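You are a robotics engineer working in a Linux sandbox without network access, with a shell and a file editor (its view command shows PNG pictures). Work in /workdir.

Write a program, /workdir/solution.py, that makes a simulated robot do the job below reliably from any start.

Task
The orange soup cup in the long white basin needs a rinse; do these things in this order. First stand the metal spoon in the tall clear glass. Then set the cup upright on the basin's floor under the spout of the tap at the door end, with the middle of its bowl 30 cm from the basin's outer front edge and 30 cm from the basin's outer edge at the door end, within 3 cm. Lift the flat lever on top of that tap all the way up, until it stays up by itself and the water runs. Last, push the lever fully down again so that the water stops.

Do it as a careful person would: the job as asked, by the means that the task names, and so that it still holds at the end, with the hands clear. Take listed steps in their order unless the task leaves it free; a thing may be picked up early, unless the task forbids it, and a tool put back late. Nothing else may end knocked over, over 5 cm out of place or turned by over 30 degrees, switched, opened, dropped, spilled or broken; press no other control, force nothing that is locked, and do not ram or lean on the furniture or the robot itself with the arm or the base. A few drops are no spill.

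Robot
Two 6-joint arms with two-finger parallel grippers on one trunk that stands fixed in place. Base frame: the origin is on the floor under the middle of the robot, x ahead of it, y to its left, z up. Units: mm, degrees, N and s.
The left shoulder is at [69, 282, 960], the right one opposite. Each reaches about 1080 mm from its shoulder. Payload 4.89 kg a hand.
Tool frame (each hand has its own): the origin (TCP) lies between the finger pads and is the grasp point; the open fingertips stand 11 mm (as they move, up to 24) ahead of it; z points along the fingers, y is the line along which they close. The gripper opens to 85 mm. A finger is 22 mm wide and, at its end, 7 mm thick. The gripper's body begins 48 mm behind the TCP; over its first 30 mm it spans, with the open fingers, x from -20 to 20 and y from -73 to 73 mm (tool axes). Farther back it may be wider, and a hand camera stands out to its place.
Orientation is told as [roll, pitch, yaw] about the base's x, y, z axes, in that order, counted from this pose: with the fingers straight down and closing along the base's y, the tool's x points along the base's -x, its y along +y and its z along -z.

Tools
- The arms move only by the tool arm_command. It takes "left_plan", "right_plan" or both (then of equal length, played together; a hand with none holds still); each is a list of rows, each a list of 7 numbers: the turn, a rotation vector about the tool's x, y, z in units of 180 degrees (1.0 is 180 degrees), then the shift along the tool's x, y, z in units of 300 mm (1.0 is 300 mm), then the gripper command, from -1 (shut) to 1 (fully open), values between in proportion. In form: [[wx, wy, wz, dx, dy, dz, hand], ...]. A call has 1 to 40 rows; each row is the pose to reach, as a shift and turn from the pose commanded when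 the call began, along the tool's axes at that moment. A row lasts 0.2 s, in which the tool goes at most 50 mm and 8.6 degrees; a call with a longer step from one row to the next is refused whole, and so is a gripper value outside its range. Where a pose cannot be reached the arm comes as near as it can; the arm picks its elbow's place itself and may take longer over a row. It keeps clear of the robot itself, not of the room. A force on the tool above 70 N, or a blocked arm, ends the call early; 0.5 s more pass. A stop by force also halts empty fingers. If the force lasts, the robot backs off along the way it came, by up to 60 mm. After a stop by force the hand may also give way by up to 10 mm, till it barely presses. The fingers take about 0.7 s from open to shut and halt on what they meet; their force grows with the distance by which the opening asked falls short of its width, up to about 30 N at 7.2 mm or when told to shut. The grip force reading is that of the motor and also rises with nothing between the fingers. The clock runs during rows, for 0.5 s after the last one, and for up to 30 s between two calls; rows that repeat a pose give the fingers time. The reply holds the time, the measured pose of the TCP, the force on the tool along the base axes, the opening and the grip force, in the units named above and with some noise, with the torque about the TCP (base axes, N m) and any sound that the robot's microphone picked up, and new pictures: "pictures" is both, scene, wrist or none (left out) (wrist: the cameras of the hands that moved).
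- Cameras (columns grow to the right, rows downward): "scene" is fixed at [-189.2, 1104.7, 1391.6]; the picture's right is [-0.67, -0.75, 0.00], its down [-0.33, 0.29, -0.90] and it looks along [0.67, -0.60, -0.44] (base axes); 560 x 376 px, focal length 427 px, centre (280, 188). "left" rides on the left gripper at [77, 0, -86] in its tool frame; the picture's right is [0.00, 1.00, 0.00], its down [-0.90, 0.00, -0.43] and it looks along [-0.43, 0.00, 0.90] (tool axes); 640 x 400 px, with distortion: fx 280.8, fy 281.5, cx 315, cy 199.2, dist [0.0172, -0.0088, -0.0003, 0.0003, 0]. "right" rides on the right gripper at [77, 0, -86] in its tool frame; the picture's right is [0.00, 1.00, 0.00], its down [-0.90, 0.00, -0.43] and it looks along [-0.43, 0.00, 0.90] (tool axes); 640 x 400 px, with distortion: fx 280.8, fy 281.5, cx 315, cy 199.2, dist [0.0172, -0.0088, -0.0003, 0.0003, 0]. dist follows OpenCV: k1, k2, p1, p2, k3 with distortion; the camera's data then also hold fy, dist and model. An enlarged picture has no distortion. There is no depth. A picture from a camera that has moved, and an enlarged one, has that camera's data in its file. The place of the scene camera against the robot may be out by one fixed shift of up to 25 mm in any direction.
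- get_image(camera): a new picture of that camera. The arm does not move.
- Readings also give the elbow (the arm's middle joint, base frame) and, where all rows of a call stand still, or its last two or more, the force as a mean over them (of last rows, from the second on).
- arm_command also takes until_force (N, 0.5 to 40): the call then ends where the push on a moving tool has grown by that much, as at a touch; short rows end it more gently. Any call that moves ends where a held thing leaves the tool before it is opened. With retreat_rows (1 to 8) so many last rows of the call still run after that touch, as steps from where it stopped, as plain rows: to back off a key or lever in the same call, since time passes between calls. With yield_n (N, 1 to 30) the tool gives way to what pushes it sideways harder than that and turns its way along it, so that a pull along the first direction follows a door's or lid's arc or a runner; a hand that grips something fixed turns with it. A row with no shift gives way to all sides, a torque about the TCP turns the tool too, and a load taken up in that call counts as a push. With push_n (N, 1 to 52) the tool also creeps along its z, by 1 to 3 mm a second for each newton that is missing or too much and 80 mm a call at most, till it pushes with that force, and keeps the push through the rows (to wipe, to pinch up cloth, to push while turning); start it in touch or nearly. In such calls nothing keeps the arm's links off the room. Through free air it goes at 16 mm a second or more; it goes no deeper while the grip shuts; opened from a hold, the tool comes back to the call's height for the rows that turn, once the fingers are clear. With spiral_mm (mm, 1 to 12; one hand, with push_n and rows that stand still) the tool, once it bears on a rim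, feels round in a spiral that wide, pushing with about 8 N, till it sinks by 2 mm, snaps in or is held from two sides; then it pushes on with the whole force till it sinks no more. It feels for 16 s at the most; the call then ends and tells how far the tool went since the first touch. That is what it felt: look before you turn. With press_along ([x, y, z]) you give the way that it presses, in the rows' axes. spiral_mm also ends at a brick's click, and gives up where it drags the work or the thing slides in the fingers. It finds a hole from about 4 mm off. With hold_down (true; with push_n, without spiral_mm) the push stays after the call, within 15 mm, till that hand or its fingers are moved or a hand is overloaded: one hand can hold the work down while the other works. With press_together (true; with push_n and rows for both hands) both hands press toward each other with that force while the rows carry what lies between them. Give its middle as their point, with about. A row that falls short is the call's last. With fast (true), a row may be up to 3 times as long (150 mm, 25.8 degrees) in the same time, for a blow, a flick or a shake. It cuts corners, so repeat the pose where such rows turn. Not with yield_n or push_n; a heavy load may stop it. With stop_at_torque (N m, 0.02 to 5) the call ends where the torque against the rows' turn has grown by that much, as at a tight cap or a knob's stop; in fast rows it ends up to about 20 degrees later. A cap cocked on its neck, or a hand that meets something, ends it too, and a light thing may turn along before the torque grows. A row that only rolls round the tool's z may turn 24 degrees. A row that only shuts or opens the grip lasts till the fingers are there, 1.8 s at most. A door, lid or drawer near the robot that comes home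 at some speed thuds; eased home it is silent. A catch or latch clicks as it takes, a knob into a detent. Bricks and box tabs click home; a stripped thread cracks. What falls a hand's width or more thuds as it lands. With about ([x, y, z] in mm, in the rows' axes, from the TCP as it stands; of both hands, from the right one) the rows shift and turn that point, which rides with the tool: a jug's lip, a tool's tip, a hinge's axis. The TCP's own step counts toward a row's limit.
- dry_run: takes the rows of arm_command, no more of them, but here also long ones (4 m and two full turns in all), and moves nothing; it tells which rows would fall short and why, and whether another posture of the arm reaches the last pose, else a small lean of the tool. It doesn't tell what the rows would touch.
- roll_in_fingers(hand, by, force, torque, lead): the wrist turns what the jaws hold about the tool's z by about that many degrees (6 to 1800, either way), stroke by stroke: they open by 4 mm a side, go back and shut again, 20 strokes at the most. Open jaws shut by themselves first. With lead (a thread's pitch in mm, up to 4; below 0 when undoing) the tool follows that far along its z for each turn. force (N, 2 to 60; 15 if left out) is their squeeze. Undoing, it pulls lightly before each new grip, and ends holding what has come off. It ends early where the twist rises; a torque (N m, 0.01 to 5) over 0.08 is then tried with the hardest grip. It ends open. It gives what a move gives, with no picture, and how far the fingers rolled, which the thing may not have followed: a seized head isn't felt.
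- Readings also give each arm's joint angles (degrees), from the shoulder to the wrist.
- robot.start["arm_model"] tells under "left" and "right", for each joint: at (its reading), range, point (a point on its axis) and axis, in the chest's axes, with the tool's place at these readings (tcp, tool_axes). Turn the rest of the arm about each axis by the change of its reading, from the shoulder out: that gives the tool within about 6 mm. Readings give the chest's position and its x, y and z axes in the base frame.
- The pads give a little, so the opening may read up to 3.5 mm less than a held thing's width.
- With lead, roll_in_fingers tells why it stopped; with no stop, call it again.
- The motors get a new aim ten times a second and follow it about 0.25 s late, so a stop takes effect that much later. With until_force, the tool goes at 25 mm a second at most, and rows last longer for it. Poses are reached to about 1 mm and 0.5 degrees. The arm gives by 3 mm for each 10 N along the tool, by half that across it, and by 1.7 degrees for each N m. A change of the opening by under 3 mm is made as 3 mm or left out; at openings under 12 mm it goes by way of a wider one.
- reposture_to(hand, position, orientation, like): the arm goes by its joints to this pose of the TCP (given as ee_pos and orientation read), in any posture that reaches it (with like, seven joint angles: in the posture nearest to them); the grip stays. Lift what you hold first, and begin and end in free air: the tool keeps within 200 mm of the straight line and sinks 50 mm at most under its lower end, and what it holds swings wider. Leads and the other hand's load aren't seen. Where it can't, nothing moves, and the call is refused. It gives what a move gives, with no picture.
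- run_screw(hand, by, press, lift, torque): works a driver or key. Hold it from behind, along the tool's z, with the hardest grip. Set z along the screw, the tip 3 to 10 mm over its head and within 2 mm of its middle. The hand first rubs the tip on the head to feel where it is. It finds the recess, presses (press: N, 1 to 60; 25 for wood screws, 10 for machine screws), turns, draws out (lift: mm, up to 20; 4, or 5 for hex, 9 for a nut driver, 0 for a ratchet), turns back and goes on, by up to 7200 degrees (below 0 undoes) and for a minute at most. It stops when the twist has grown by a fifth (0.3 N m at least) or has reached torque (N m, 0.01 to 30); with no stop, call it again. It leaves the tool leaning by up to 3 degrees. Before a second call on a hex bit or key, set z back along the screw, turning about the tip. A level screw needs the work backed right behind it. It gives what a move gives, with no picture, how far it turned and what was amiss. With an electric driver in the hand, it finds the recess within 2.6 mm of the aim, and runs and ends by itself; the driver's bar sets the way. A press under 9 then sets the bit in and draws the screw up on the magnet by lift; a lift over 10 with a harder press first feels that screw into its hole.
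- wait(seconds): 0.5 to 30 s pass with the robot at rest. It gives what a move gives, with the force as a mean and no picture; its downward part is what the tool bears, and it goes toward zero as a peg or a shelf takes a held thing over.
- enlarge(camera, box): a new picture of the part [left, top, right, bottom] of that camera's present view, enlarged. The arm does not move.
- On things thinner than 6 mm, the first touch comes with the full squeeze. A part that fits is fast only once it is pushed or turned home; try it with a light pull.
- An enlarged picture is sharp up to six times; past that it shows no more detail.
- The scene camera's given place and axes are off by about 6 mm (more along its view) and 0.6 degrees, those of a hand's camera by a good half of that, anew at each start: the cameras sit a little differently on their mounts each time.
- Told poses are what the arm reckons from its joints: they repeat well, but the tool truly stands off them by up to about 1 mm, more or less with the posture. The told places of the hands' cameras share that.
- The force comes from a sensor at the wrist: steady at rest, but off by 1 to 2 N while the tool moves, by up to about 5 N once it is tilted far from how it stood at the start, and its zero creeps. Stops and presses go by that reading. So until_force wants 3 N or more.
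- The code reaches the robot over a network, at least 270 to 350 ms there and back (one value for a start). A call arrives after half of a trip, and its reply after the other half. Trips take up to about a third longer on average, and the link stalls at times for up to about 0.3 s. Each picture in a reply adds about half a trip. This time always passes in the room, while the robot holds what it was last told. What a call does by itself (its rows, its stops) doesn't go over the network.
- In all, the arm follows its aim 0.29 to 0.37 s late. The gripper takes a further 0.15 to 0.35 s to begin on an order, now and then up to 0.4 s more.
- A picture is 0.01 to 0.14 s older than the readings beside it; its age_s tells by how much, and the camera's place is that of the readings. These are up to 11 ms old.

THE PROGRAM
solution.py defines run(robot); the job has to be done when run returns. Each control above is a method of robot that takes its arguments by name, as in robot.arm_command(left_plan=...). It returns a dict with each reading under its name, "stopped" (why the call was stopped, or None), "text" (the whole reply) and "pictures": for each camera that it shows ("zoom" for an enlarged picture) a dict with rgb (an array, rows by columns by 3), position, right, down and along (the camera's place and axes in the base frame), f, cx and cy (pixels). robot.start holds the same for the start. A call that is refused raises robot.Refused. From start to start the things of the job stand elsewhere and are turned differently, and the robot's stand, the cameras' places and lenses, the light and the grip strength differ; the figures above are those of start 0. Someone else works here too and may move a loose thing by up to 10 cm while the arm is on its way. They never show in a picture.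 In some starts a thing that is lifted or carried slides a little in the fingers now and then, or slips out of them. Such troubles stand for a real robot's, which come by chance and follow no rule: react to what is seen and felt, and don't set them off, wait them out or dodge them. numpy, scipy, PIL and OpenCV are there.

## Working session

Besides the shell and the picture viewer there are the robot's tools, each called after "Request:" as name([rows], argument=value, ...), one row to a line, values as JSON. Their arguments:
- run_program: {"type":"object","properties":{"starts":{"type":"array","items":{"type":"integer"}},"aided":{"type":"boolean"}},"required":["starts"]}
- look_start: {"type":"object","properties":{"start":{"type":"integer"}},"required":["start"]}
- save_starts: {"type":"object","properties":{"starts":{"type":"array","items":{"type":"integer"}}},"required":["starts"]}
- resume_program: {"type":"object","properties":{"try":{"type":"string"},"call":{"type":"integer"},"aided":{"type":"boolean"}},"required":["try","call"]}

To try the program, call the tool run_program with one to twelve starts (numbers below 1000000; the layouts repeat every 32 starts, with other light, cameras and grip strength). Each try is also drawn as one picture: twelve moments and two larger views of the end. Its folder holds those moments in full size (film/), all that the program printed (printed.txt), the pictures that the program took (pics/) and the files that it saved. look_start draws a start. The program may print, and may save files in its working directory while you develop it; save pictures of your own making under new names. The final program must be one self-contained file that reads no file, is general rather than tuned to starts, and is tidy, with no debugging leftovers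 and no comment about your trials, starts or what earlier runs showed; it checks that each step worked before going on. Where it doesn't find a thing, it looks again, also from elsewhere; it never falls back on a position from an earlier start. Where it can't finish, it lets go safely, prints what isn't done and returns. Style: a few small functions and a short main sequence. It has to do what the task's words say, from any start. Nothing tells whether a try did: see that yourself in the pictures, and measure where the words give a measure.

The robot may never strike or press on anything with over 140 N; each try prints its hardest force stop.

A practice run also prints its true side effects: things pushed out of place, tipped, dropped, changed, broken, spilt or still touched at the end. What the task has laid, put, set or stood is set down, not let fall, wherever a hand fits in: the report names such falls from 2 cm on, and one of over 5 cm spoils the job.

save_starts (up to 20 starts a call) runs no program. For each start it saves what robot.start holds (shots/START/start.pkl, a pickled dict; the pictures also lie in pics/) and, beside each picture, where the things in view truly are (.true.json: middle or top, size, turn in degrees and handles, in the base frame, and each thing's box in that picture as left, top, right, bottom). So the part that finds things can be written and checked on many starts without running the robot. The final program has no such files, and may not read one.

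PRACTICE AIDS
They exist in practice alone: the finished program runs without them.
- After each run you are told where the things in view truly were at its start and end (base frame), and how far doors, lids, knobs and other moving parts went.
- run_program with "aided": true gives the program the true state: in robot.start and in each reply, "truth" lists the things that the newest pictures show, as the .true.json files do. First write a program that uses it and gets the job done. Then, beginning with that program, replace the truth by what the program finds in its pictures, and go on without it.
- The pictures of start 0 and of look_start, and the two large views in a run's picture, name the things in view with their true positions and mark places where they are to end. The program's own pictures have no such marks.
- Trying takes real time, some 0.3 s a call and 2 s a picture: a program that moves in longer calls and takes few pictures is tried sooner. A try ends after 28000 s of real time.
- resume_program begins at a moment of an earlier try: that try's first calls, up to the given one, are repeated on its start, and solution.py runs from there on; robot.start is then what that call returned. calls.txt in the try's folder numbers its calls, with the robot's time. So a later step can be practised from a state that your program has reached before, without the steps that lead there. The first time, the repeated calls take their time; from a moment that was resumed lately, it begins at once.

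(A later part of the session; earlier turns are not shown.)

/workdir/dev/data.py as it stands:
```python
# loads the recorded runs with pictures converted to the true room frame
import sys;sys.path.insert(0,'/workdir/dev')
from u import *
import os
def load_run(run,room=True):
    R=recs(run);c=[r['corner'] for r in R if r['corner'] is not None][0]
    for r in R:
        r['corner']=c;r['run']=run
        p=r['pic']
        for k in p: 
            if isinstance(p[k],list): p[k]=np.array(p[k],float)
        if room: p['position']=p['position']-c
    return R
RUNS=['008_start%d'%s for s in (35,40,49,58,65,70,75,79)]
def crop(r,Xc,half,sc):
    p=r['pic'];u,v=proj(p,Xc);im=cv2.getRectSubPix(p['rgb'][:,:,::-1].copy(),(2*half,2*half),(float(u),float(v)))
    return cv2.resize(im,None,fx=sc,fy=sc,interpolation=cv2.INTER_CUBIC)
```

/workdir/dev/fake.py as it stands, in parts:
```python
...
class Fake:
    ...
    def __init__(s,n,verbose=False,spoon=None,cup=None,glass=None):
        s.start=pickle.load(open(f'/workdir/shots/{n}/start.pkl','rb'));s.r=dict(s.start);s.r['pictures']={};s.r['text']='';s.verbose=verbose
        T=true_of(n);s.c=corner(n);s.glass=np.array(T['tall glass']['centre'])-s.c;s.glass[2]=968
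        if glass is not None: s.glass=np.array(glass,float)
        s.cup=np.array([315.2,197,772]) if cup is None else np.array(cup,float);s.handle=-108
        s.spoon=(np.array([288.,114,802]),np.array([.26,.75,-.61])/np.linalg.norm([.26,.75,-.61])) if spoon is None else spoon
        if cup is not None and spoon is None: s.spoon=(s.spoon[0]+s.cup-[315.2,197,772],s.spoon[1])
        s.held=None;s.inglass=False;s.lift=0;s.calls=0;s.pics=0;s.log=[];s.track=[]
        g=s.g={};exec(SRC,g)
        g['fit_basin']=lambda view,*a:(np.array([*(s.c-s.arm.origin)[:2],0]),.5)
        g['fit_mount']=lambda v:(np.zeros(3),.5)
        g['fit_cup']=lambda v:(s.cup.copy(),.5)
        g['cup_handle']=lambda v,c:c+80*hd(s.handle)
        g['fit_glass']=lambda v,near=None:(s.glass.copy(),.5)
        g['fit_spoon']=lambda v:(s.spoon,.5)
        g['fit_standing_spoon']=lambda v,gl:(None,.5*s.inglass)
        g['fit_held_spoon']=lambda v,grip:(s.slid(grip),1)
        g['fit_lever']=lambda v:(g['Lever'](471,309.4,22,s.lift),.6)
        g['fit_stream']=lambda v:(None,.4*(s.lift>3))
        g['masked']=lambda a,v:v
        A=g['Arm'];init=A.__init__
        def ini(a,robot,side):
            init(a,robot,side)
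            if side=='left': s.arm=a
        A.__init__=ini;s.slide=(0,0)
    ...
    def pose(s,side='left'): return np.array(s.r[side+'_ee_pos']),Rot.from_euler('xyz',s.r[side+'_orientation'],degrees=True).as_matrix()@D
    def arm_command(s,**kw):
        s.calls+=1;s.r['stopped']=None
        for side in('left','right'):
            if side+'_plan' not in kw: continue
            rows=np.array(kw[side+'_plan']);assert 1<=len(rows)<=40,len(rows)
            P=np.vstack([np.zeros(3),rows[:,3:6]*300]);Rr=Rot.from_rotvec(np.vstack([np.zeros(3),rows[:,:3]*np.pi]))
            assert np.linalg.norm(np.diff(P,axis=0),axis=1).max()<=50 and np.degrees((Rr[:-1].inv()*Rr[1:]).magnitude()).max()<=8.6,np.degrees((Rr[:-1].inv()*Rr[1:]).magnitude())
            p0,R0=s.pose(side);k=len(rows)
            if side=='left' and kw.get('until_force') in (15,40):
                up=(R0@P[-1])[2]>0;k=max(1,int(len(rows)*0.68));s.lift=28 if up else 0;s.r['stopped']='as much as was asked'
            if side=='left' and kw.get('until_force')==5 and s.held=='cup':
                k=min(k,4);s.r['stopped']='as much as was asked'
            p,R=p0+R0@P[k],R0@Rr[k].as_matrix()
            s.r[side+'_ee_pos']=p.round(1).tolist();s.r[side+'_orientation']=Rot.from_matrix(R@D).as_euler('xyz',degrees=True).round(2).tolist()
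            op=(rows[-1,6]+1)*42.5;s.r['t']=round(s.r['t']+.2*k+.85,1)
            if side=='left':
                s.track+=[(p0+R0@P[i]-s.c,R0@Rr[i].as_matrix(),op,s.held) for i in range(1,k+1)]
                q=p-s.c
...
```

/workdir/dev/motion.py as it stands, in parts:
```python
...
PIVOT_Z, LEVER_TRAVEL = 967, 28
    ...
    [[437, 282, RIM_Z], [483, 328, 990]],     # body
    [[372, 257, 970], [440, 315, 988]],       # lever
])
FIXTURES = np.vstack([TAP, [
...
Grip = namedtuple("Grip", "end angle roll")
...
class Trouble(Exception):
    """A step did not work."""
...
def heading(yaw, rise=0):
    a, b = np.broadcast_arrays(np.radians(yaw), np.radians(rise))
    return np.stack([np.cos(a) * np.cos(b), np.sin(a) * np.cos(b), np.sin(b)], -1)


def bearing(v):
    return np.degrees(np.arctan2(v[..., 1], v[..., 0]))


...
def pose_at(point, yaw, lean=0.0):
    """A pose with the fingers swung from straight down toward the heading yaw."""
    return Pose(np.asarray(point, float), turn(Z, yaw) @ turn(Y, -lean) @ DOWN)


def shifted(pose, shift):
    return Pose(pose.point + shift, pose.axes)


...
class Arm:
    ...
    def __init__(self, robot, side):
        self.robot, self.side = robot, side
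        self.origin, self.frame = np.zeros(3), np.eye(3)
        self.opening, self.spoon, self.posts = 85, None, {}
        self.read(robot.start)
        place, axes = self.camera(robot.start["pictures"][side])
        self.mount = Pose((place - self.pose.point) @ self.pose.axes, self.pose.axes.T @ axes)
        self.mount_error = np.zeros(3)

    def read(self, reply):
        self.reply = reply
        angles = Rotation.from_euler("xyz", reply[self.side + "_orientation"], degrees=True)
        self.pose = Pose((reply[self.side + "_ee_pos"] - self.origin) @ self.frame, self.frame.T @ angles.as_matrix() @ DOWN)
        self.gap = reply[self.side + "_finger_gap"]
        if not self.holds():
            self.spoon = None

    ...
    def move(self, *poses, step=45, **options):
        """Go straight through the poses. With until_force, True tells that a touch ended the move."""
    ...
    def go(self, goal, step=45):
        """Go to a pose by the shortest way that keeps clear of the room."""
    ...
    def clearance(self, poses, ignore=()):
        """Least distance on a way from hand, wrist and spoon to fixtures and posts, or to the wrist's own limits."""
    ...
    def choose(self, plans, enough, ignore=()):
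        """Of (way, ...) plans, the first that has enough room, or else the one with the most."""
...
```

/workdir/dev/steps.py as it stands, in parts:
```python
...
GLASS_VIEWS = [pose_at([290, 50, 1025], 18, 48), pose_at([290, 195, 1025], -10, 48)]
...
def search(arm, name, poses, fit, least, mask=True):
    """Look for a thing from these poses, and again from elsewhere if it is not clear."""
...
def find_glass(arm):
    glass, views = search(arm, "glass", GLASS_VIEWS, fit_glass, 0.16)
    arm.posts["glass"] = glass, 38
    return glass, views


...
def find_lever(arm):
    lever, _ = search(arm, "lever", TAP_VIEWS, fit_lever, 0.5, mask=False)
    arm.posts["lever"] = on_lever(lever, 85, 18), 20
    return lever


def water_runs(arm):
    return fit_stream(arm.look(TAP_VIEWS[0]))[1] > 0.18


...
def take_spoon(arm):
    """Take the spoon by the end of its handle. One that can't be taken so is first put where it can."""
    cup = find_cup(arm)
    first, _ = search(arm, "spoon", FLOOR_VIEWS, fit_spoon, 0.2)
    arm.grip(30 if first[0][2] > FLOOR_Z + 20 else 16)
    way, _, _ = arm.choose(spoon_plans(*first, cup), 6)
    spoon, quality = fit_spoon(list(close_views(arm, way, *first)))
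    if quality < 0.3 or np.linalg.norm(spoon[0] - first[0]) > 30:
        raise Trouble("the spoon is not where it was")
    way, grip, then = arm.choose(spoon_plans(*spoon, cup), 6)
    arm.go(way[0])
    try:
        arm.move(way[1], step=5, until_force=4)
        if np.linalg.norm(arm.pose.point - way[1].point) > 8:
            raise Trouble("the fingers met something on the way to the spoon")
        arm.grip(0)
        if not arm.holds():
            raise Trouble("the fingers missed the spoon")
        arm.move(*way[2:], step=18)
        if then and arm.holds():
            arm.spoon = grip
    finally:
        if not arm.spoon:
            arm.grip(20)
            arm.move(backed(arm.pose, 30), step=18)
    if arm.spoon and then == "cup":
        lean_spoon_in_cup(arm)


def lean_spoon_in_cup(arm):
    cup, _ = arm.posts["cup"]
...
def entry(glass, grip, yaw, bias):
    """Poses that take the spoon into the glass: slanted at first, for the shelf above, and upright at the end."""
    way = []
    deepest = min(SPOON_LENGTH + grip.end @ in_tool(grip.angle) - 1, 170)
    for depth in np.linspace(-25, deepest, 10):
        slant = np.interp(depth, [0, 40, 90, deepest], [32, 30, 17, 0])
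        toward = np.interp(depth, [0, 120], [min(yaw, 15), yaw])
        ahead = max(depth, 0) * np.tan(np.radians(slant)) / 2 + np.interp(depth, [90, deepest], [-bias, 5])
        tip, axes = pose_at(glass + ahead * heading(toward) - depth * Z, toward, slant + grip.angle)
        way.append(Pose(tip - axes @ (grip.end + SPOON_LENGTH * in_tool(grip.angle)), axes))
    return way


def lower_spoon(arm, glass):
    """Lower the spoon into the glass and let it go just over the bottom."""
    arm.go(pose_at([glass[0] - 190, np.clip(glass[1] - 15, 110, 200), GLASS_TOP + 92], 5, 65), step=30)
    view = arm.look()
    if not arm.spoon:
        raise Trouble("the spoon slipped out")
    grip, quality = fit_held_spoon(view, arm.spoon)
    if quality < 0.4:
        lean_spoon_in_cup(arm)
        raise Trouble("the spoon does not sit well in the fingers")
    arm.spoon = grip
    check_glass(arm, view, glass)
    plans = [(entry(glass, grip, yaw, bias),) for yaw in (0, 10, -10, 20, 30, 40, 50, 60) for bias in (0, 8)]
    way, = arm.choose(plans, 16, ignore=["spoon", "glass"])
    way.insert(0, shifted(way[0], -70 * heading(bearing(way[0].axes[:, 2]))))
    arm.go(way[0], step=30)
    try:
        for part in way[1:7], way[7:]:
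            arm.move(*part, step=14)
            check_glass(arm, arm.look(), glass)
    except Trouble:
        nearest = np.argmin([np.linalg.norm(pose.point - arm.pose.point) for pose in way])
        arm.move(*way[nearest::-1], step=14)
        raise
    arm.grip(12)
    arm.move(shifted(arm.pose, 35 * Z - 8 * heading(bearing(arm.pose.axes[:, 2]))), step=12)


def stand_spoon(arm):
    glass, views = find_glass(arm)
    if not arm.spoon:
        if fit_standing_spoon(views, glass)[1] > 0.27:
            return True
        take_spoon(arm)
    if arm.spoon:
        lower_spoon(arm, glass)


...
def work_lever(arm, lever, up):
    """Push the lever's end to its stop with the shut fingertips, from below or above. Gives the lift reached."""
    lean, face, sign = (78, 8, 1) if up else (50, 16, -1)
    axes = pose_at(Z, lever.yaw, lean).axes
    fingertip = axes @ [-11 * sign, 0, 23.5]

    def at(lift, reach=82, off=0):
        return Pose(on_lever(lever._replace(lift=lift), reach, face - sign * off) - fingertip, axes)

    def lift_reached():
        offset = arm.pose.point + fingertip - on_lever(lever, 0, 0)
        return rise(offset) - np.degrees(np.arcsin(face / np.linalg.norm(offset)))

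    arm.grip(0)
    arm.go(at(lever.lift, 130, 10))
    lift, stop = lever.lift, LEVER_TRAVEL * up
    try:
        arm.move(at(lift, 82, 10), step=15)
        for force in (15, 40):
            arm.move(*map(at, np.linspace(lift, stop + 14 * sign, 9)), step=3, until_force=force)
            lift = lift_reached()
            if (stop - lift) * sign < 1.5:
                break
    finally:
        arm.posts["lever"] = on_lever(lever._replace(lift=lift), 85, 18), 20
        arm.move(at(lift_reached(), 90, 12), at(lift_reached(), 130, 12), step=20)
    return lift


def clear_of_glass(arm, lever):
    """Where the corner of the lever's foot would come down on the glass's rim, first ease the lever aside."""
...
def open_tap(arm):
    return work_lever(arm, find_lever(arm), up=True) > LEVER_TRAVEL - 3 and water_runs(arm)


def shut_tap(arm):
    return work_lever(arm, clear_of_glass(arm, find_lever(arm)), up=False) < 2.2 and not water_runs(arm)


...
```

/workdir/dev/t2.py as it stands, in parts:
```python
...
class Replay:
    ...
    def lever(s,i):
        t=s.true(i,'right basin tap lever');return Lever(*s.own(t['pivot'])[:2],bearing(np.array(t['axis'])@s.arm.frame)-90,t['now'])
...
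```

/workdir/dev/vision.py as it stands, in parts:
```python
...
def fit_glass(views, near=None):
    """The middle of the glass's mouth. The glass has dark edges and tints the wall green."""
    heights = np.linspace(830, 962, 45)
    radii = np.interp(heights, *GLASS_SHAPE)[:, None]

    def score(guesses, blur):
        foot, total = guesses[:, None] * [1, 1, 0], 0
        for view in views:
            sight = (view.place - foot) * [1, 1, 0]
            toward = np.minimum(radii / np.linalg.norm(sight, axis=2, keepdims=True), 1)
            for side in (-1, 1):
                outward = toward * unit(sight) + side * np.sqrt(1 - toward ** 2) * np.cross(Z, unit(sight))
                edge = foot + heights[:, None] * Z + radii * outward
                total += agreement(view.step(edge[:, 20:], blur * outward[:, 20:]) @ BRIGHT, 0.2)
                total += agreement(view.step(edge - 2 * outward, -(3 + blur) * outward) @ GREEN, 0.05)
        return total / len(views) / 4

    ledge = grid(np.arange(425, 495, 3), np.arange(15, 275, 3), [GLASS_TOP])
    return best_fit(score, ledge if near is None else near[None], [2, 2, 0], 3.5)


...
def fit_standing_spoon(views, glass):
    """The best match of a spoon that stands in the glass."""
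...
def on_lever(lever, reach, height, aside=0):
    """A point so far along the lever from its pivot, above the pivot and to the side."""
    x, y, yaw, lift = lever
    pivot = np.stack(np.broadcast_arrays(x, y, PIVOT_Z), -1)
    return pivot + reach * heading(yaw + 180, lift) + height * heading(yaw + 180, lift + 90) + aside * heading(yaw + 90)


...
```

```bash
cd /workdir && python - <<'E'
def sub(f,*pairs):
    s=open(f).read()
    for a,b in zip(pairs[::2],pairs[1::2]):
        assert s.count(a)==1,(f,a,s.count(a))
        s=s.replace(a,b)
    open(f,'w').write(s)
open('dev/sub.py','w').write('''def sub(f,*pairs):
    f='/workdir/dev/'+f+'.py';s=open(f).read()
    for a,b in zip(pairs[::2],pairs[1::2]):
        assert s.count(a)==1,(f,a,s.count(a))
        s=s.replace(a,b)
    open(f,'w').write(s)
''')
sub('dev/motion.py',
"""    [[372, 257, 970], [440, 315, 988]],       # lever
""","""    [[372, 257, 972], [408, 298, 984]],       # lever
    [[398, 266, 972], [428, 306, 984]],
    [[418, 274, 967], [450, 320, 984]],
""",
"self.opening, self.spoon, self.posts = 85, None, {}","self.opening, self.spoon, self.lever, self.posts = 85, None, None, {}")
sub('dev/vision.py',"np.arange(15, 275, 3)","np.arange(15, 248, 3)")
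sub('dev/steps.py',
"""    glass, views = search(arm, "glass", GLASS_VIEWS, fit_glass, 0.16)
    arm.posts["glass"] = glass, 38
    return glass, views
""","""    glass, _ = search(arm, "glass", GLASS_VIEWS, fit_glass, 0.14)
    arm.posts["glass"] = glass, 38
    return glass
""",
"""    arm.posts["lever"] = on_lever(lever, 85, 18), 20
    return lever
""","""    arm.posts["lever"] = on_lever(lever._replace(lift=LEVER_TRAVEL), 85, 18), 20
    return lever
""",
'''    """Poses that take the spoon into the glass: slanted at first, for the shelf above, and upright at the end."""''',
'''    """Poses that take the spoon into the glass, slanted at first for the shelf above, and one that takes the hand out."""''',
"""grip.angle)), axes))
    return way
""","""grip.angle)), axes))
    return way + [pose_at(way[-1].point + 35 * Z - 8 * heading(yaw), yaw, grip.angle + 12)]
""",
"""    way, = arm.choose(plans, 16, ignore=["spoon", "glass"])
""","""    *way, out = arm.choose(plans, 16, ignore=["spoon", "glass"])[0]
""",
"""        arm.move(*way[nearest::-1], step=14)
        raise
    arm.grip(12)
    arm.move(shifted(arm.pose, 35 * Z - 8 * heading(bearing(arm.pose.axes[:, 2]))), step=12)
""","""        arm.move(*way[nearest::-1], step=14)
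        if arm.spoon:
            raise
    else:
        arm.grip(12)
        arm.move(out, step=12)
""",
"""    glass, views = find_glass(arm)
    if not arm.spoon:
        if fit_standing_spoon(views, glass)[1] > 0.27:
            return True
        take_spoon(arm)
    if arm.spoon:
        lower_spoon(arm, glass)
""","""    glass = find_glass(arm)
    if not arm.spoon:
        take_spoon(arm)
    if arm.spoon:
        lower_spoon(arm, glass)
        return search(arm, "spoon in the glass", GLASS_VIEWS, lambda views: fit_standing_spoon(views, glass), 0.25)
""",
'''    """Push the lever's end to its stop with the shut fingertips, from below or above. Gives the lift reached."""''',
'''    """Push the lever's end through its whole travel with the shut fingertips. True if it was felt to reach its stop."""''',
"""    arm.grip(0)
    arm.go(at(lever.lift, 130, 10))
    lift, stop = lever.lift, LEVER_TRAVEL * up
    try:
        arm.move(at(lift, 82, 10), step=15)
        for force in (15, 40):
            arm.move(*map(at, np.linspace(lift, stop + 14 * sign, 9)), step=3, until_force=force)
            lift = lift_reached()
            if (stop - lift) * sign < 1.5:
                break
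    finally:
        arm.posts["lever"] = on_lever(lever._replace(lift=lift), 85, 18), 20
        arm.move(at(lift_reached(), 90, 12), at(lift_reached(), 130, 12), step=20)
    return lift
""","""    lift, stop = (0, LEVER_TRAVEL)[::sign]
    arm.grip(0)
    arm.go(at(lift, 130, 10))
    if arm.move(at(lift, 82, 10), step=5, until_force=8):
        arm.move(at(lift, 130, 10), step=15)
        raise Trouble("the fingers met something on the way to the lever")
    try:
        for force in (15, 40):
            arm.move(*map(at, np.linspace(lift, stop + 14 * sign, 9)), step=3, until_force=force)
            lift = lift_reached()
            if (stop - lift) * sign < 1.5:
                break
    finally:
        arm.move(at(lift_reached(), 90, 12), at(lift_reached(), 130, 12), step=20)
    return abs(stop - lift) < 2.5
""",
"""    return work_lever(arm, find_lever(arm), up=True) > LEVER_TRAVEL - 3 and water_runs(arm)
""","""    arm.lever = find_lever(arm)._replace(lift=LEVER_TRAVEL)
    return work_lever(arm, arm.lever, up=True) and water_runs(arm)
""",
"""    return work_lever(arm, clear_of_glass(arm, find_lever(arm)), up=False) < 2.2 and not water_runs(arm)
""","""    lever, arm.lever = arm.lever or find_lever(arm), None
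    return work_lever(arm, clear_of_glass(arm, lever), up=False) and not water_runs(arm)
""")
E
cat > /tmp/a.py <<'E'
exec(open('/workdir/dev/t2.py').read())
r=Replay('017_start40');a=r.arm
for g in ([455,239],[452,243],[470,222],[482,39],[448,35]):
  for grip in (Grip(np.array([-4.78,0,6.06]),39.13,0),Grip(np.array([-6.5,0,6.5]),45,0),Grip(np.array([2,0,13]),36,0),Grip(np.array([0,0,12]),52,0)):
    a.spoon=grip;a.opening=0
    print(g,grip.angle,[round(a.clearance(entry(np.array(g+[968.]),grip,yaw,8),['spoon','glass'])) for yaw in (0,10,-10,20,30,40,50,60)])
E
python /tmp/a.py
```

```text
[455, 239] 39.13 [-4, -4, -4, -1, 4, 6, 0, -11]
[455, 239] 45 [-7, -5, -6, -1, 2, 6, 11, 6]
[455, 239] 36 [-1, -3, -3, -1, 3, 2, -12, -25]
[455, 239] 52 [-10, -6, -9, -1, 0, 5, 2, -13]
[452, 243] 39.13 [-5, -6, -5, -4, 0, 2, 2, -9]
[452, 243] 45 [-8, -7, -8, -4, -2, 1, 6, 7]
[452, 243] 36 [-3, -5, -4, -3, 0, 3, -10, -24]
[452, 243] 52 [-11, -10, -10, -5, -4, 0, 2, -13]
[470, 222] 39.13 [14, 15, 11, 17, 17, 4, -6, -14]
[470, 222] 45 [12, 13, 8, 13, 15, 22, 16, 2]
[470, 222] 36 [14, 17, 12, 12, 2, -9, -16, -27]
[470, 222] 52 [7, 7, 5, 7, 11, 20, 1, -13]
[482, 39] 39.13 [20, 19, 19, 11, -16, -41, -41, -41]
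[482, 39] 45 [22, 20, 20, 11, -17, -41, -41, -41]
[482, 39] 36 [10, 8, 8, 2, -17, -41, -41, -43]
[482, 39] 52 [21, 20, 20, 9, -17, -41, -41, -41]
[448, 35] 39.13 [47, 22, 50, 7, -4, -35, -41, -41]
[448, 35] 45 [47, 22, 54, 7, -3, -35, -41, -41]
[448, 35] 36 [37, 22, 36, 7, -3, -34, -41, -44]
[448, 35] 52 [47, 22, 53, 1, -12, -34, -41, -41]
```

```bash
cd /workdir && python - <<'E'
exec(open('dev/sub.py').read())
sub('steps',"""    plans = [(entry(glass, grip, yaw, bias),) for yaw in (0, 10, -10, 20, 30, 40, 50, 60) for bias in (0, 8)]
""","""    plans = [(entry(glass - aside * Y, grip, yaw, bias),) for aside in (0, 6) for yaw in (0, 10, -10, 20, 30, 40, 50, 60) for bias in (0, 8)]
""")
s=open('dev/fake.py').read()
s=s.replace("g['fit_standing_spoon']=lambda v,gl:(None,.5*s.inglass)","g['fit_standing_spoon']=lambda v,gl:(1,.5*s.inglass)")
open('dev/fake.py','w').write(s)
E
python dev/fake.py 8 3 17 11 21 0; cat dev/motion.py dev/vision.py dev/steps.py dev/rec.py > solution.py
```

```text
8 [ 180. -170.] [455. 239.] 320.1 120 34 1.1 ['Not done: lift the lever, push the lever down'] ['spoon let go end [458. 237. 968.] tip [458. 237. 811.] rel glass [   3.   -2. -157.] ori [  0. -45.  50.]'] [300. 300. 772.]
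3 [ 230. -220.] [482.  39.] 266.6 101 30 0.9 ['Not done: lift the lever, push the lever down'] ['spoon let go end [487.  39. 968.] tip [487.  39. 811.] rel glass [   5.    0. -157.] ori [  0. -45.   0.]'] [300. 300. 772.]
17 [ 230. -220.] [448.  35.] 266.4 101 30 0.8 ['Not done: lift the lever, push the lever down'] ['spoon let go end [453.  35. 968.] tip [453.  35. 811.] rel glass [   5.    0. -157.] ori [  0. -45.   0.]'] [300. 300. 772.]
11 [ 180. -170.] [456. 220.] 266.6 101 30 0.8 ['Not done: lift the lever, push the lever down'] ['spoon let go end [460. 222. 968.] tip [460. 222. 811.] rel glass [   4.    2. -157.] ori [  0. -45.  30.]'] [300. 300. 772.]
21 [ 230. -170.] [470. 222.] 267.6 101 30 0.9 ['Not done: lift the lever, push the lever down'] ['spoon let go end [474. 225. 968.] tip [474. 225. 811.] rel glass [   4.    3. -157.] ori [  0. -45.  40.]'] [300. 300. 772.]
0 [ 230. -170.] [482.  94.] 266.6 101 30 0.8 ['Not done: lift the lever, push the lever down'] ['spoon let go end [487.  94. 968.] tip [487.  94. 811.] rel glass [   5.    0. -157.] ori [  0. -45.   0.]'] [300. 300. 772.]
```

```bash
cd /workdir && python - <<'E'
exec(open('dev/sub.py').read())
sub('fake',"up=(R0@P[-1])[2]>0;k=max(1,int(len(rows)*0.68));","up=(R0@P[-1])[2]>0;tips=p0-s.c+P@R0.T+R0@[-11 if up else 11,0,23.5];k=max(1,int(np.argmin(abs(tips[:,2]-(1012.6 if up else 983)))));")
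E
python dev/fake.py 8 3 17 
```

```text
8 [ 180. -170.] [455. 239.] 169.3 67 26 0.7 ['Done: the spoon stands in the glass, the cup is ri'] ['spoon let go end [458. 237. 968.] tip [458. 237. 811.] rel glass [   3.   -2. -157.] ori [  0. -45.  50.]'] [300. 300. 772.]
3 [ 230. -220.] [482.  39.] 141.5 57 24 0.5 ['Done: the spoon stands in the glass, the cup is ri'] ['spoon let go end [487.  39. 968.] tip [487.  39. 811.] rel glass [   5.    0. -157.] ori [  0. -45.   0.]'] [300. 300. 772.]
17 [ 230. -220.] [448.  35.] 141.2 57 24 0.5 ['Done: the spoon stands in the glass, the cup is ri'] ['spoon let go end [453.  35. 968.] tip [453.  35. 811.] rel glass [   5.    0. -157.] ori [  0. -45.   0.]'] [300. 300. 772.]
```

Request:
run_program(starts=[72,131,145,171], aided=true)

```text
start 72: the program ran to its end; ended at 192 s after 92 calls; force stops 0; side effects: none; picture: runs/018_start72/film.png
truly, at the start (base frame, mm): spoon middle [488.0, 1.0, 755.0], turned 71.0 degrees; tall glass middle [635.0, 69.0, 873.0], turned 179.0 degrees; soup cup middle [489.0, 9.0, 736.0], turned -108.0 degrees; trough basin top [410.0, 450.0, 697.0], turned 180.0 degrees; right basin tap lever middle [622.0, 128.0, 976.0], turned to -0.0 degrees (shut 0.0, open 28.0); wet wipes pack middle [623.0, 365.0, 1263.0], turned -90.0 degrees; toothbrush cup middle [622.0, -88.0, 1287.0], turned -172.0 degrees; cream tin lid middle [622.0, 45.0, 1249.0], turned 180.0 degrees; cream tin middle [622.0, 45.0, 1237.0], turned 180.0 degrees; mild shampoo pump middle [638.0, 364.0, 1019.0], slid to -0.0 (shut 0.0, open 14.0); hand soap pump middle [637.0, 497.0, 974.0], slid to -0.0 (shut 0.0, open 14.0); door handle middle [524.0, -359.0, 1061.0], turned to -0.0 degrees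 (shut 0.0, open 35.0); right basin tap temperature knob middle [640.0, 135.0, 951.0], turned to -22.0 degrees (shut -50.0, open 50.0); mild shampoo bottle middle [642.0, 362.0, 885.0], turned -88.0 degrees
truly, at the end (base frame, mm): spoon middle [642.0, 64.0, 873.0], turned 97.0 degrees; tall glass middle [635.0, 69.0, 873.0], turned 179.0 degrees; soup cup middle [477.0, 117.0, 734.0], turned -104.0 degrees; trough basin top [410.0, 450.0, 697.0], turned 180.0 degrees; right basin tap lever middle [621.0, 130.0, 976.0], turned to -0.0 degrees (shut 0.0, open 28.0); right basin tap temperature knob middle [640.0, 135.0, 951.0], turned to -14.1 degrees (shut -50.0, open 50.0); cream tin middle [622.0, 45.0, 1237.0], turned 180.0 degrees; cream tin lid middle [622.0, 45.0, 1249.0], turned 180.0 degrees; door handle middle [524.0, -359.0, 1061.0], turned to -0.0 degrees (shut 0.0, open 35.0); mild shampoo pump middle [638.0, 364.0, 1019.0], slid to -0.0 (shut 0.0, open 14.0); toothbrush cup middle [622.0, -88.0, 1287.0], turned -172.0 degrees; toothbrush middle [634.0, -87.0, 1331.0], turned 50.0 degrees; toothbrush middle [644.0, -76.0, 1330.0], turned 9.0 degrees; mild shampoo bottle middle [642.0, 362.0, 885.0], turned -88.0 degrees; wet wipes pack middle [623.0, 365.0, 1263.0], turned -90.0 degrees; bathroom door middle [543.0, -619.0, 1007.0], turned to 85.6 degrees (shut 0.0, open 88.0)
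truly, parts that move: right basin tap lever turns from 0 (shut) to 28 (open) degrees: -0 at the start, -0 to 28 on the way, -0 at the end; mild shampoo pump slides from 0 (shut) to 14 (open) mm: -0 at the start, -0 to -0 on the way, -0 at the end; hand soap pump slides from 0 (shut) to 14 (open) mm: -0 at the start, -0 to -0 on the way, -0 at the end; door handle turns from 0 (shut) to 35 (open) degrees: -0 at the start, -0 to -0 on the way, -0 at the end; right basin tap temperature knob turns from -50 (shut) to 50 (open) degrees: -22 at the start, -22 to -13.9 on the way, -14.1 at the end; bathroom door turns from 0 (shut) to 88 (open) degrees: 85.6 at the start, 85.6 to 85.6 on the way, 85.6 at the end; vanity upper right drawer slides from 0 (shut) to 370 (open) mm: 0 at the start, 0 to 0 on the way, 0 at the end

start 131: the program ran to its end; ended at 163 s after 81 calls; force stops 0; side effects: none; picture: runs/018_start131/film.png
truly, at the start (base frame, mm): spoon middle [538.0, -49.0, 755.0], turned 71.0 degrees; tall glass middle [712.0, -181.0, 873.0], turned 71.0 degrees; soup cup middle [539.0, -41.0, 736.0], turned -108.0 degrees; trough basin top [460.0, 400.0, 697.0], turned 180.0 degrees; right basin tap lever middle [672.0, 78.0, 976.0], turned to -0.0 degrees (shut 0.0, open 28.0); toothbrush cup middle [672.0, -138.0, 1287.0], turned -172.0 degrees; wet wipes pack middle [673.0, 315.0, 1263.0], turned -90.0 degrees; cream tin middle [672.0, -5.0, 1237.0], turned 180.0 degrees; cream tin lid middle [672.0, -5.0, 1249.0], turned 180.0 degrees; door handle middle [573.0, -409.0, 1061.0], turned to -0.0 degrees (shut 0.0, open 35.0); mild shampoo pump middle [688.0, 314.0, 1019.0], slid to -0.0 (shut 0.0, open 14.0); right basin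 tap temperature knob middle [690.0, 85.0, 951.0], turned to -22.0 degrees (shut -50.0, open 50.0); hand soap pump middle [687.0, 447.0, 974.0], slid to -0.0 (shut 0.0, open 14.0); mild shampoo bottle middle [692.0, 312.0, 885.0], turned -88.0 degrees
truly, at the end (base frame, mm): spoon middle [700.0, -181.0, 871.0], turned 0.0 degrees; tall glass middle [712.0, -181.0, 873.0], turned 71.0 degrees; soup cup middle [530.0, 72.0, 734.0], turned -99.0 degrees; trough basin top [460.0, 400.0, 697.0], turned 180.0 degrees; right basin tap lever middle [672.0, 77.0, 976.0], turned to -0.0 degrees (shut 0.0, open 28.0); right basin tap temperature knob middle [690.0, 85.0, 951.0], turned to -22.4 degrees (shut -50.0, open 50.0); cream tin middle [672.0, -5.0, 1237.0], turned 180.0 degrees; cream tin lid middle [672.0, -5.0, 1249.0], turned 180.0 degrees; door handle middle [573.0, -409.0, 1061.0], turned to -0.0 degrees (shut 0.0, open 35.0); toothbrush cup middle [672.0, -138.0, 1287.0], turned -172.0 degrees; mild shampoo bottle middle [692.0, 312.0, 885.0], turned -88.0 degrees; wet wipes pack middle [673.0, 315.0, 1263.0], turned -90.0 degrees; hand soap pump middle [687.0, 447.0, 974.0], slid to -0.0 (shut 0.0, open 14.0)
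truly, parts that move: right basin tap lever turns from 0 (shut) to 28 (open) degrees: -0 at the start, -0 to 28 on the way, -0 at the end; door handle turns from 0 (shut) to 35 (open) degrees: -0 at the start, -0 to -0 on the way, -0 at the end; mild shampoo pump slides from 0 (shut) to 14 (open) mm: -0 at the start, -0 to -0 on the way, -0 at the end; right basin tap temperature knob turns from -50 (shut) to 50 (open) degrees: -22 at the start, -22.4 to -22 on the way, -22.4 at the end; hand soap pump slides from 0 (shut) to 14 (open) mm: -0 at the start, -0 to -0 on the way, -0 at the end; vanity upper right drawer slides from 0 (shut) to 370 (open) mm: 0 at the start, 0 to 0 on the way, 0 at the end

start 145: the program ran to its end; ended at 140 s after 73 calls; force stops 0; side effects: none; picture: runs/018_start145/film.png
truly, at the start (base frame, mm): spoon middle [538.0, -49.0, 755.0], turned 71.0 degrees; tall glass middle [678.0, -185.0, 873.0], turned -87.0 degrees; soup cup middle [539.0, -41.0, 736.0], turned -108.0 degrees; trough basin top [460.0, 400.0, 697.0], turned 180.0 degrees; right basin tap lever middle [672.0, 78.0, 976.0], turned to -0.0 degrees (shut 0.0, open 28.0); wet wipes pack middle [673.0, 315.0, 1263.0], turned -90.0 degrees; toothbrush cup middle [672.0, -138.0, 1287.0], turned -172.0 degrees; door handle middle [573.0, -409.0, 1061.0], turned to -0.0 degrees (shut 0.0, open 35.0); mild shampoo pump middle [688.0, 314.0, 1019.0], slid to -0.0 (shut 0.0, open 14.0); cream tin middle [672.0, -5.0, 1237.0], turned 180.0 degrees; cream tin lid middle [672.0, -5.0, 1249.0], turned 180.0 degrees; right basin tap temperature knob middle [690.0, 85.0, 951.0], turned to -22.0 degrees (shut -50.0, open 50.0); hand soap pump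 middle [687.0, 447.0, 974.0], slid to -0.0 (shut 0.0, open 14.0); mild shampoo bottle middle [692.0, 312.0, 885.0], turned -88.0 degrees
truly, at the end (base frame, mm): spoon middle [683.0, -184.0, 873.0], turned -5.0 degrees; tall glass middle [678.0, -185.0, 873.0], turned -87.0 degrees; soup cup middle [528.0, 53.0, 735.0], turned -109.0 degrees; trough basin top [460.0, 400.0, 697.0], turned 180.0 degrees; right basin tap lever middle [672.0, 77.0, 976.0], turned to -0.0 degrees (shut 0.0, open 28.0); right basin tap temperature knob middle [690.0, 85.0, 951.0], turned to -22.7 degrees (shut -50.0, open 50.0); cream tin middle [672.0, -5.0, 1237.0], turned 180.0 degrees; cream tin lid middle [672.0, -5.0, 1249.0], turned 180.0 degrees; door handle middle [573.0, -409.0, 1061.0], turned to -0.0 degrees (shut 0.0, open 35.0); mild shampoo pump middle [688.0, 314.0, 1019.0], slid to -0.0 (shut 0.0, open 14.0); toothbrush cup middle [672.0, -138.0, 1287.0], turned -172.0 degrees; mild shampoo bottle middle [692.0, 312.0, 885.0], turned -88.0 degrees; wet wipes pack middle [673.0, 315.0, 1263.0], turned -90.0 degrees; hand soap pump middle [687.0, 447.0, 974.0], slid to -0.0 (shut 0.0, open 14.0)
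truly, parts that move: right basin tap lever turns from 0 (shut) to 28 (open) degrees: -0 at the start, -0 to 28 on the way, -0 at the end; door handle turns from 0 (shut) to 35 (open) degrees: -0 at the start, -0 to -0 on the way, -0 at the end; mild shampoo pump slides from 0 (shut) to 14 (open) mm: -0 at the start, -0 to -0 on the way, -0 at the end; right basin tap temperature knob turns from -50 (shut) to 50 (open) degrees: -22 at the start, -22.7 to -22 on the way, -22.7 at the end; hand soap pump slides from 0 (shut) to 14 (open) mm: -0 at the start, -0 to -0 on the way, -0 at the end; vanity upper right drawer slides from 0 (shut) to 370 (open) mm: 0 at the start, 0 to 0 on the way, 0 at the end

start 171: the program ran to its end; ended at 163 s after 81 calls; force stops 0; side effects: none; picture: runs/018_start171/film.png
truly, at the start (base frame, mm): spoon middle [488.0, 1.0, 755.0], turned 71.0 degrees; tall glass middle [636.0, 50.0, 873.0], turned 150.0 degrees; soup cup middle [489.0, 9.0, 736.0], turned -108.0 degrees; trough basin top [410.0, 450.0, 697.0], turned 180.0 degrees; right basin tap lever middle [622.0, 128.0, 976.0], turned to -0.0 degrees (shut 0.0, open 28.0); wet wipes pack middle [623.0, 365.0, 1263.0], turned -90.0 degrees; toothbrush cup middle [622.0, -88.0, 1287.0], turned -172.0 degrees; cream tin lid middle [622.0, 45.0, 1249.0], turned 180.0 degrees; cream tin middle [622.0, 45.0, 1237.0], turned 180.0 degrees; mild shampoo pump middle [638.0, 364.0, 1019.0], slid to -0.0 (shut 0.0, open 14.0); right basin tap temperature knob middle [640.0, 135.0, 951.0], turned to -22.0 degrees (shut -50.0, open 50.0); hand soap pump middle [637.0, 497.0, 974.0], slid to -0.0 (shut 0.0, open 14.0); door handle middle [524.0,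 -359.0, 1061.0], turned to -0.0 degrees (shut 0.0, open 35.0); mild shampoo bottle middle [642.0, 362.0, 885.0], turned -88.0 degrees
truly, at the end (base frame, mm): spoon middle [639.0, 55.0, 873.0], turned 26.0 degrees; tall glass middle [636.0, 50.0, 873.0], turned 150.0 degrees; soup cup middle [478.0, 117.0, 734.0], turned -98.0 degrees; trough basin top [410.0, 450.0, 697.0], turned 180.0 degrees; right basin tap lever middle [622.0, 127.0, 976.0], turned to -0.0 degrees (shut 0.0, open 28.0); right basin tap temperature knob middle [640.0, 135.0, 951.0], turned to -22.3 degrees (shut -50.0, open 50.0); cream tin middle [622.0, 45.0, 1237.0], turned 180.0 degrees; cream tin lid middle [622.0, 45.0, 1249.0], turned 180.0 degrees; door handle middle [524.0, -359.0, 1061.0], turned to -0.0 degrees (shut 0.0, open 35.0); mild shampoo pump middle [638.0, 364.0, 1019.0], slid to -0.0 (shut 0.0, open 14.0); toothbrush cup middle [622.0, -88.0, 1287.0], turned -172.0 degrees; mild shampoo bottle middle [642.0, 362.0, 885.0], turned -88.0 degrees; wet wipes pack middle [623.0, 365.0, 1263.0], turned -90.0 degrees; bathroom door middle [543.0, -619.0, 1007.0], turned to 85.6 degrees (shut 0.0, open 88.0); hand soap pump middle [637.0, 497.0, 974.0], slid to -0.0 (shut 0.0, open 14.0)
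truly, parts that move: right basin tap lever turns from 0 (shut) to 28 (open) degrees: -0 at the start, -0 to 28 on the way, -0 at the end; mild shampoo pump slides from 0 (shut) to 14 (open) mm: -0 at the start, -0 to -0 on the way, -0 at the end; right basin tap temperature knob turns from -50 (shut) to 50 (open) degrees: -22 at the start, -22.3 to -22 on the way, -22.3 at the end; hand soap pump slides from 0 (shut) to 14 (open) mm: -0 at the start, -0 to -0 on the way, -0 at the end; door handle turns from 0 (shut) to 35 (open) degrees: -0 at the start, -0 to -0 on the way, -0 at the end; bathroom door turns from 0 (shut) to 88 (open) degrees: 85.6 at the start, 85.6 to 85.6 on the way, 85.6 at the end
```

```bash
cd /workdir; cat > dev/sumrun.py <<'E'
import sys,glob,re
for d in sorted(glob.glob(f'/workdir/runs/{sys.argv[1]}_start*')):
    L=open(d+'/log.txt').read().split('\n')
    q={}
    for l in L:
        m=re.match(r'  = fit_(\w+) \[(.*)\]',l)
        if m: q.setdefault(m[1],[]).append(m[2].split(', ')[-1])
    press=[l[l.index("['"):][:70] for l in L if 'leant' in l or 'thud' in l or 'sound' in l or 'struck' in l]
    print(d.split('/')[-1],[l.strip()[:75] for l in L if l and not l.startswith(('  ','Done'))],press[:3],'DONE' if any(l.startswith('Done') for l in L) else 'NOT DONE')
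    if len(sys.argv)>2: print('    ',' | '.join(k+' '+' '.join(v) for k,v in q.items()))
E
python dev/sumrun.py 018 v; grep "moved\|fit_cup" runs/018_start145/log.txt; sed -n '/fit_lever/,$p' runs/018_start145/log.txt | cut -c1-150
```

```text
018_start131 [] [] DONE
     basin 0.46 0.47 | mount 0.52 | glass 0.39 0.47 0.49 0.38 0.41 0.51 0.51 | cup 0.45 0.45 0.43 0.43 | spoon 0.4 0.53 | held_spoon 0.64 | standing_spoon 0.29 | lever 0.7 | stream 0.47 0.05
018_start145 ['place_cup: the cup is not where it was'] [] DONE
     basin 0.47 0.46 | mount 0.51 | glass 0.53 0.58 0.58 0.49 0.48 0.56 0.56 | cup 0.43 0.43 0.27 0.46 | spoon 0.39 0.59 | held_spoon 0.82 | standing_spoon 0.55 | lever 0.65 | stream 0.58 0.01
018_start171 [] [] DONE
     basin 0.52 0.45 | mount 0.54 | glass 0.38 0.53 0.53 0.27 0.38 0.25 0.25 | cup 0.42 0.42 0.45 0.42 | spoon 0.41 0.58 | held_spoon 0.64 | standing_spoon 0.51 | lever 0.62 | stream 0.48 -0.03
018_start72 [] [] DONE
     basin 0.55 0.45 | mount 0.52 | glass 0.2 0.16 0.22 0.15 0.19 0.14 0.2 | cup 0.42 0.41 0.42 0.42 | spoon 0.46 0.65 | held_spoon 0.65 | standing_spoon 0.55 | lever 0.65 0.7 | stream 0.41 -0.0
  = fit_cup [313.7, 197.93, 772.0, 0.43] cpu 0.1
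  = fit_cup [312.76, 199.41, 772.0, 0.43] cpu 0.1
   ## moved soup cup [539.0, -41.0, 736.0] -> [531.0, 38.0, 735.0] -109.0 1
   ## moved soup cup [531.0, 38.0, 735.0] -> [529.0, 51.0, 735.0] -109.0 1
  = fit_cup [304.5, 285.93, 772.0, 0.27] cpu 0.1
  = fit_cup [303.38, 288.31, 772.0, 0.46] cpu 0.1
  = fit_lever [471.02, 311.48, 22.44, 0.29, 0.65] cpu 0.2
  . arm 103.7 [560.3, 48.7, 1049.7] [-0.3, 22.2, 179.9] F [-0.8, 0.3, -0.3] gap 0.0 elb 123.0 -67.0  
  . arm 108.0 [559.3, 39.2, 1003.3] [50.4, 2.4, -74.7] F [-2.2, -0.4, 0.3] gap 0.0 elb 168.0 -67.0  
  . arm 112.1 [557.0, 31.4, 959.1] [1.8, -77.9, 20.6] F [-3.5, -1.2, 0.3] gap 0.0 elb 261.0 -67.0  
  . arm 115.0 [603.0, 48.5, 958.9] [-0.6, -77.8, 23.0] F [-3.8, -1.2, 0.1] gap 0.0 elb 283.9 -67.0  
  . arm 120.6 [614.6, 53.8, 1006.5] [0.8, -77.7, 21.5] F [-4.3, -1.3, -6.5] gap 0.0 elb 266.9 -67.0 stopped in row 24 (left hand): the force on the to
  . arm 122.1 [569.4, 36.5, 1018.0] [0.7, -78.2, 21.6] F [-2.8, -1.2, -0.1] gap 0.0 elb 241.1 -67.0  
  = work_lever [1.0] cpu 0.1
  . arm 124.6 [529.6, 38.6, 1040.5] [-0.6, -20.3, 22.2] F [-0.2, -0.4, -0.5] gap 0.0 elb 127.1 -67.9  
  # pic 22 
  = fit_stream [304.27, 301.65, 4.0, 0.58] cpu 0.0
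  . arm 126.2 [530.0, 38.8, 1040.2] [-0.5, -20.3, 22.2] F [-0.8, -0.7, -0.8] gap 0.0 elb 127.1 -66.8  
  . arm 127.9 [596.4, 46.2, 1074.9] [0.3, -49.7, 21.7] F [-2.6, -0.6, -0.2] gap 0.0 elb 157.9 -66.8  
  . arm 130.8 [636.5, 62.6, 1051.7] [0.3, -50.3, 22.2] F [-2.6, -0.5, -0.5] gap 0.0 elb 187.0 -66.8  
  . arm 136.5 [614.9, 54.4, 1006.4] [-0.8, -50.2, 23.3] F [-2.0, -0.8, 1.8] gap 0.0 elb 195.9 -66.8 stopped in row 25 (left hand): the force on the to
  . arm 138.0 [570.7, 36.9, 1018.0] [0.4, -49.6, 21.8] F [-1.7, -0.6, -0.3] gap 0.0 elb 170.0 -66.8  
  = work_lever [1.0] cpu 0.1
  . arm 139.7 [531.0, 38.9, 1040.3] [-0.1, -20.0, 21.8] F [-0.8, 0.3, -0.6] gap 0.0 elb 128.8 -68.3  
  # pic 23 
  = fit_stream [288.97, 300.48, 4.0, 0.01] cpu 0.0
Done: the spoon stands in the glass, the cup is rinsed and the tap is shut.
```

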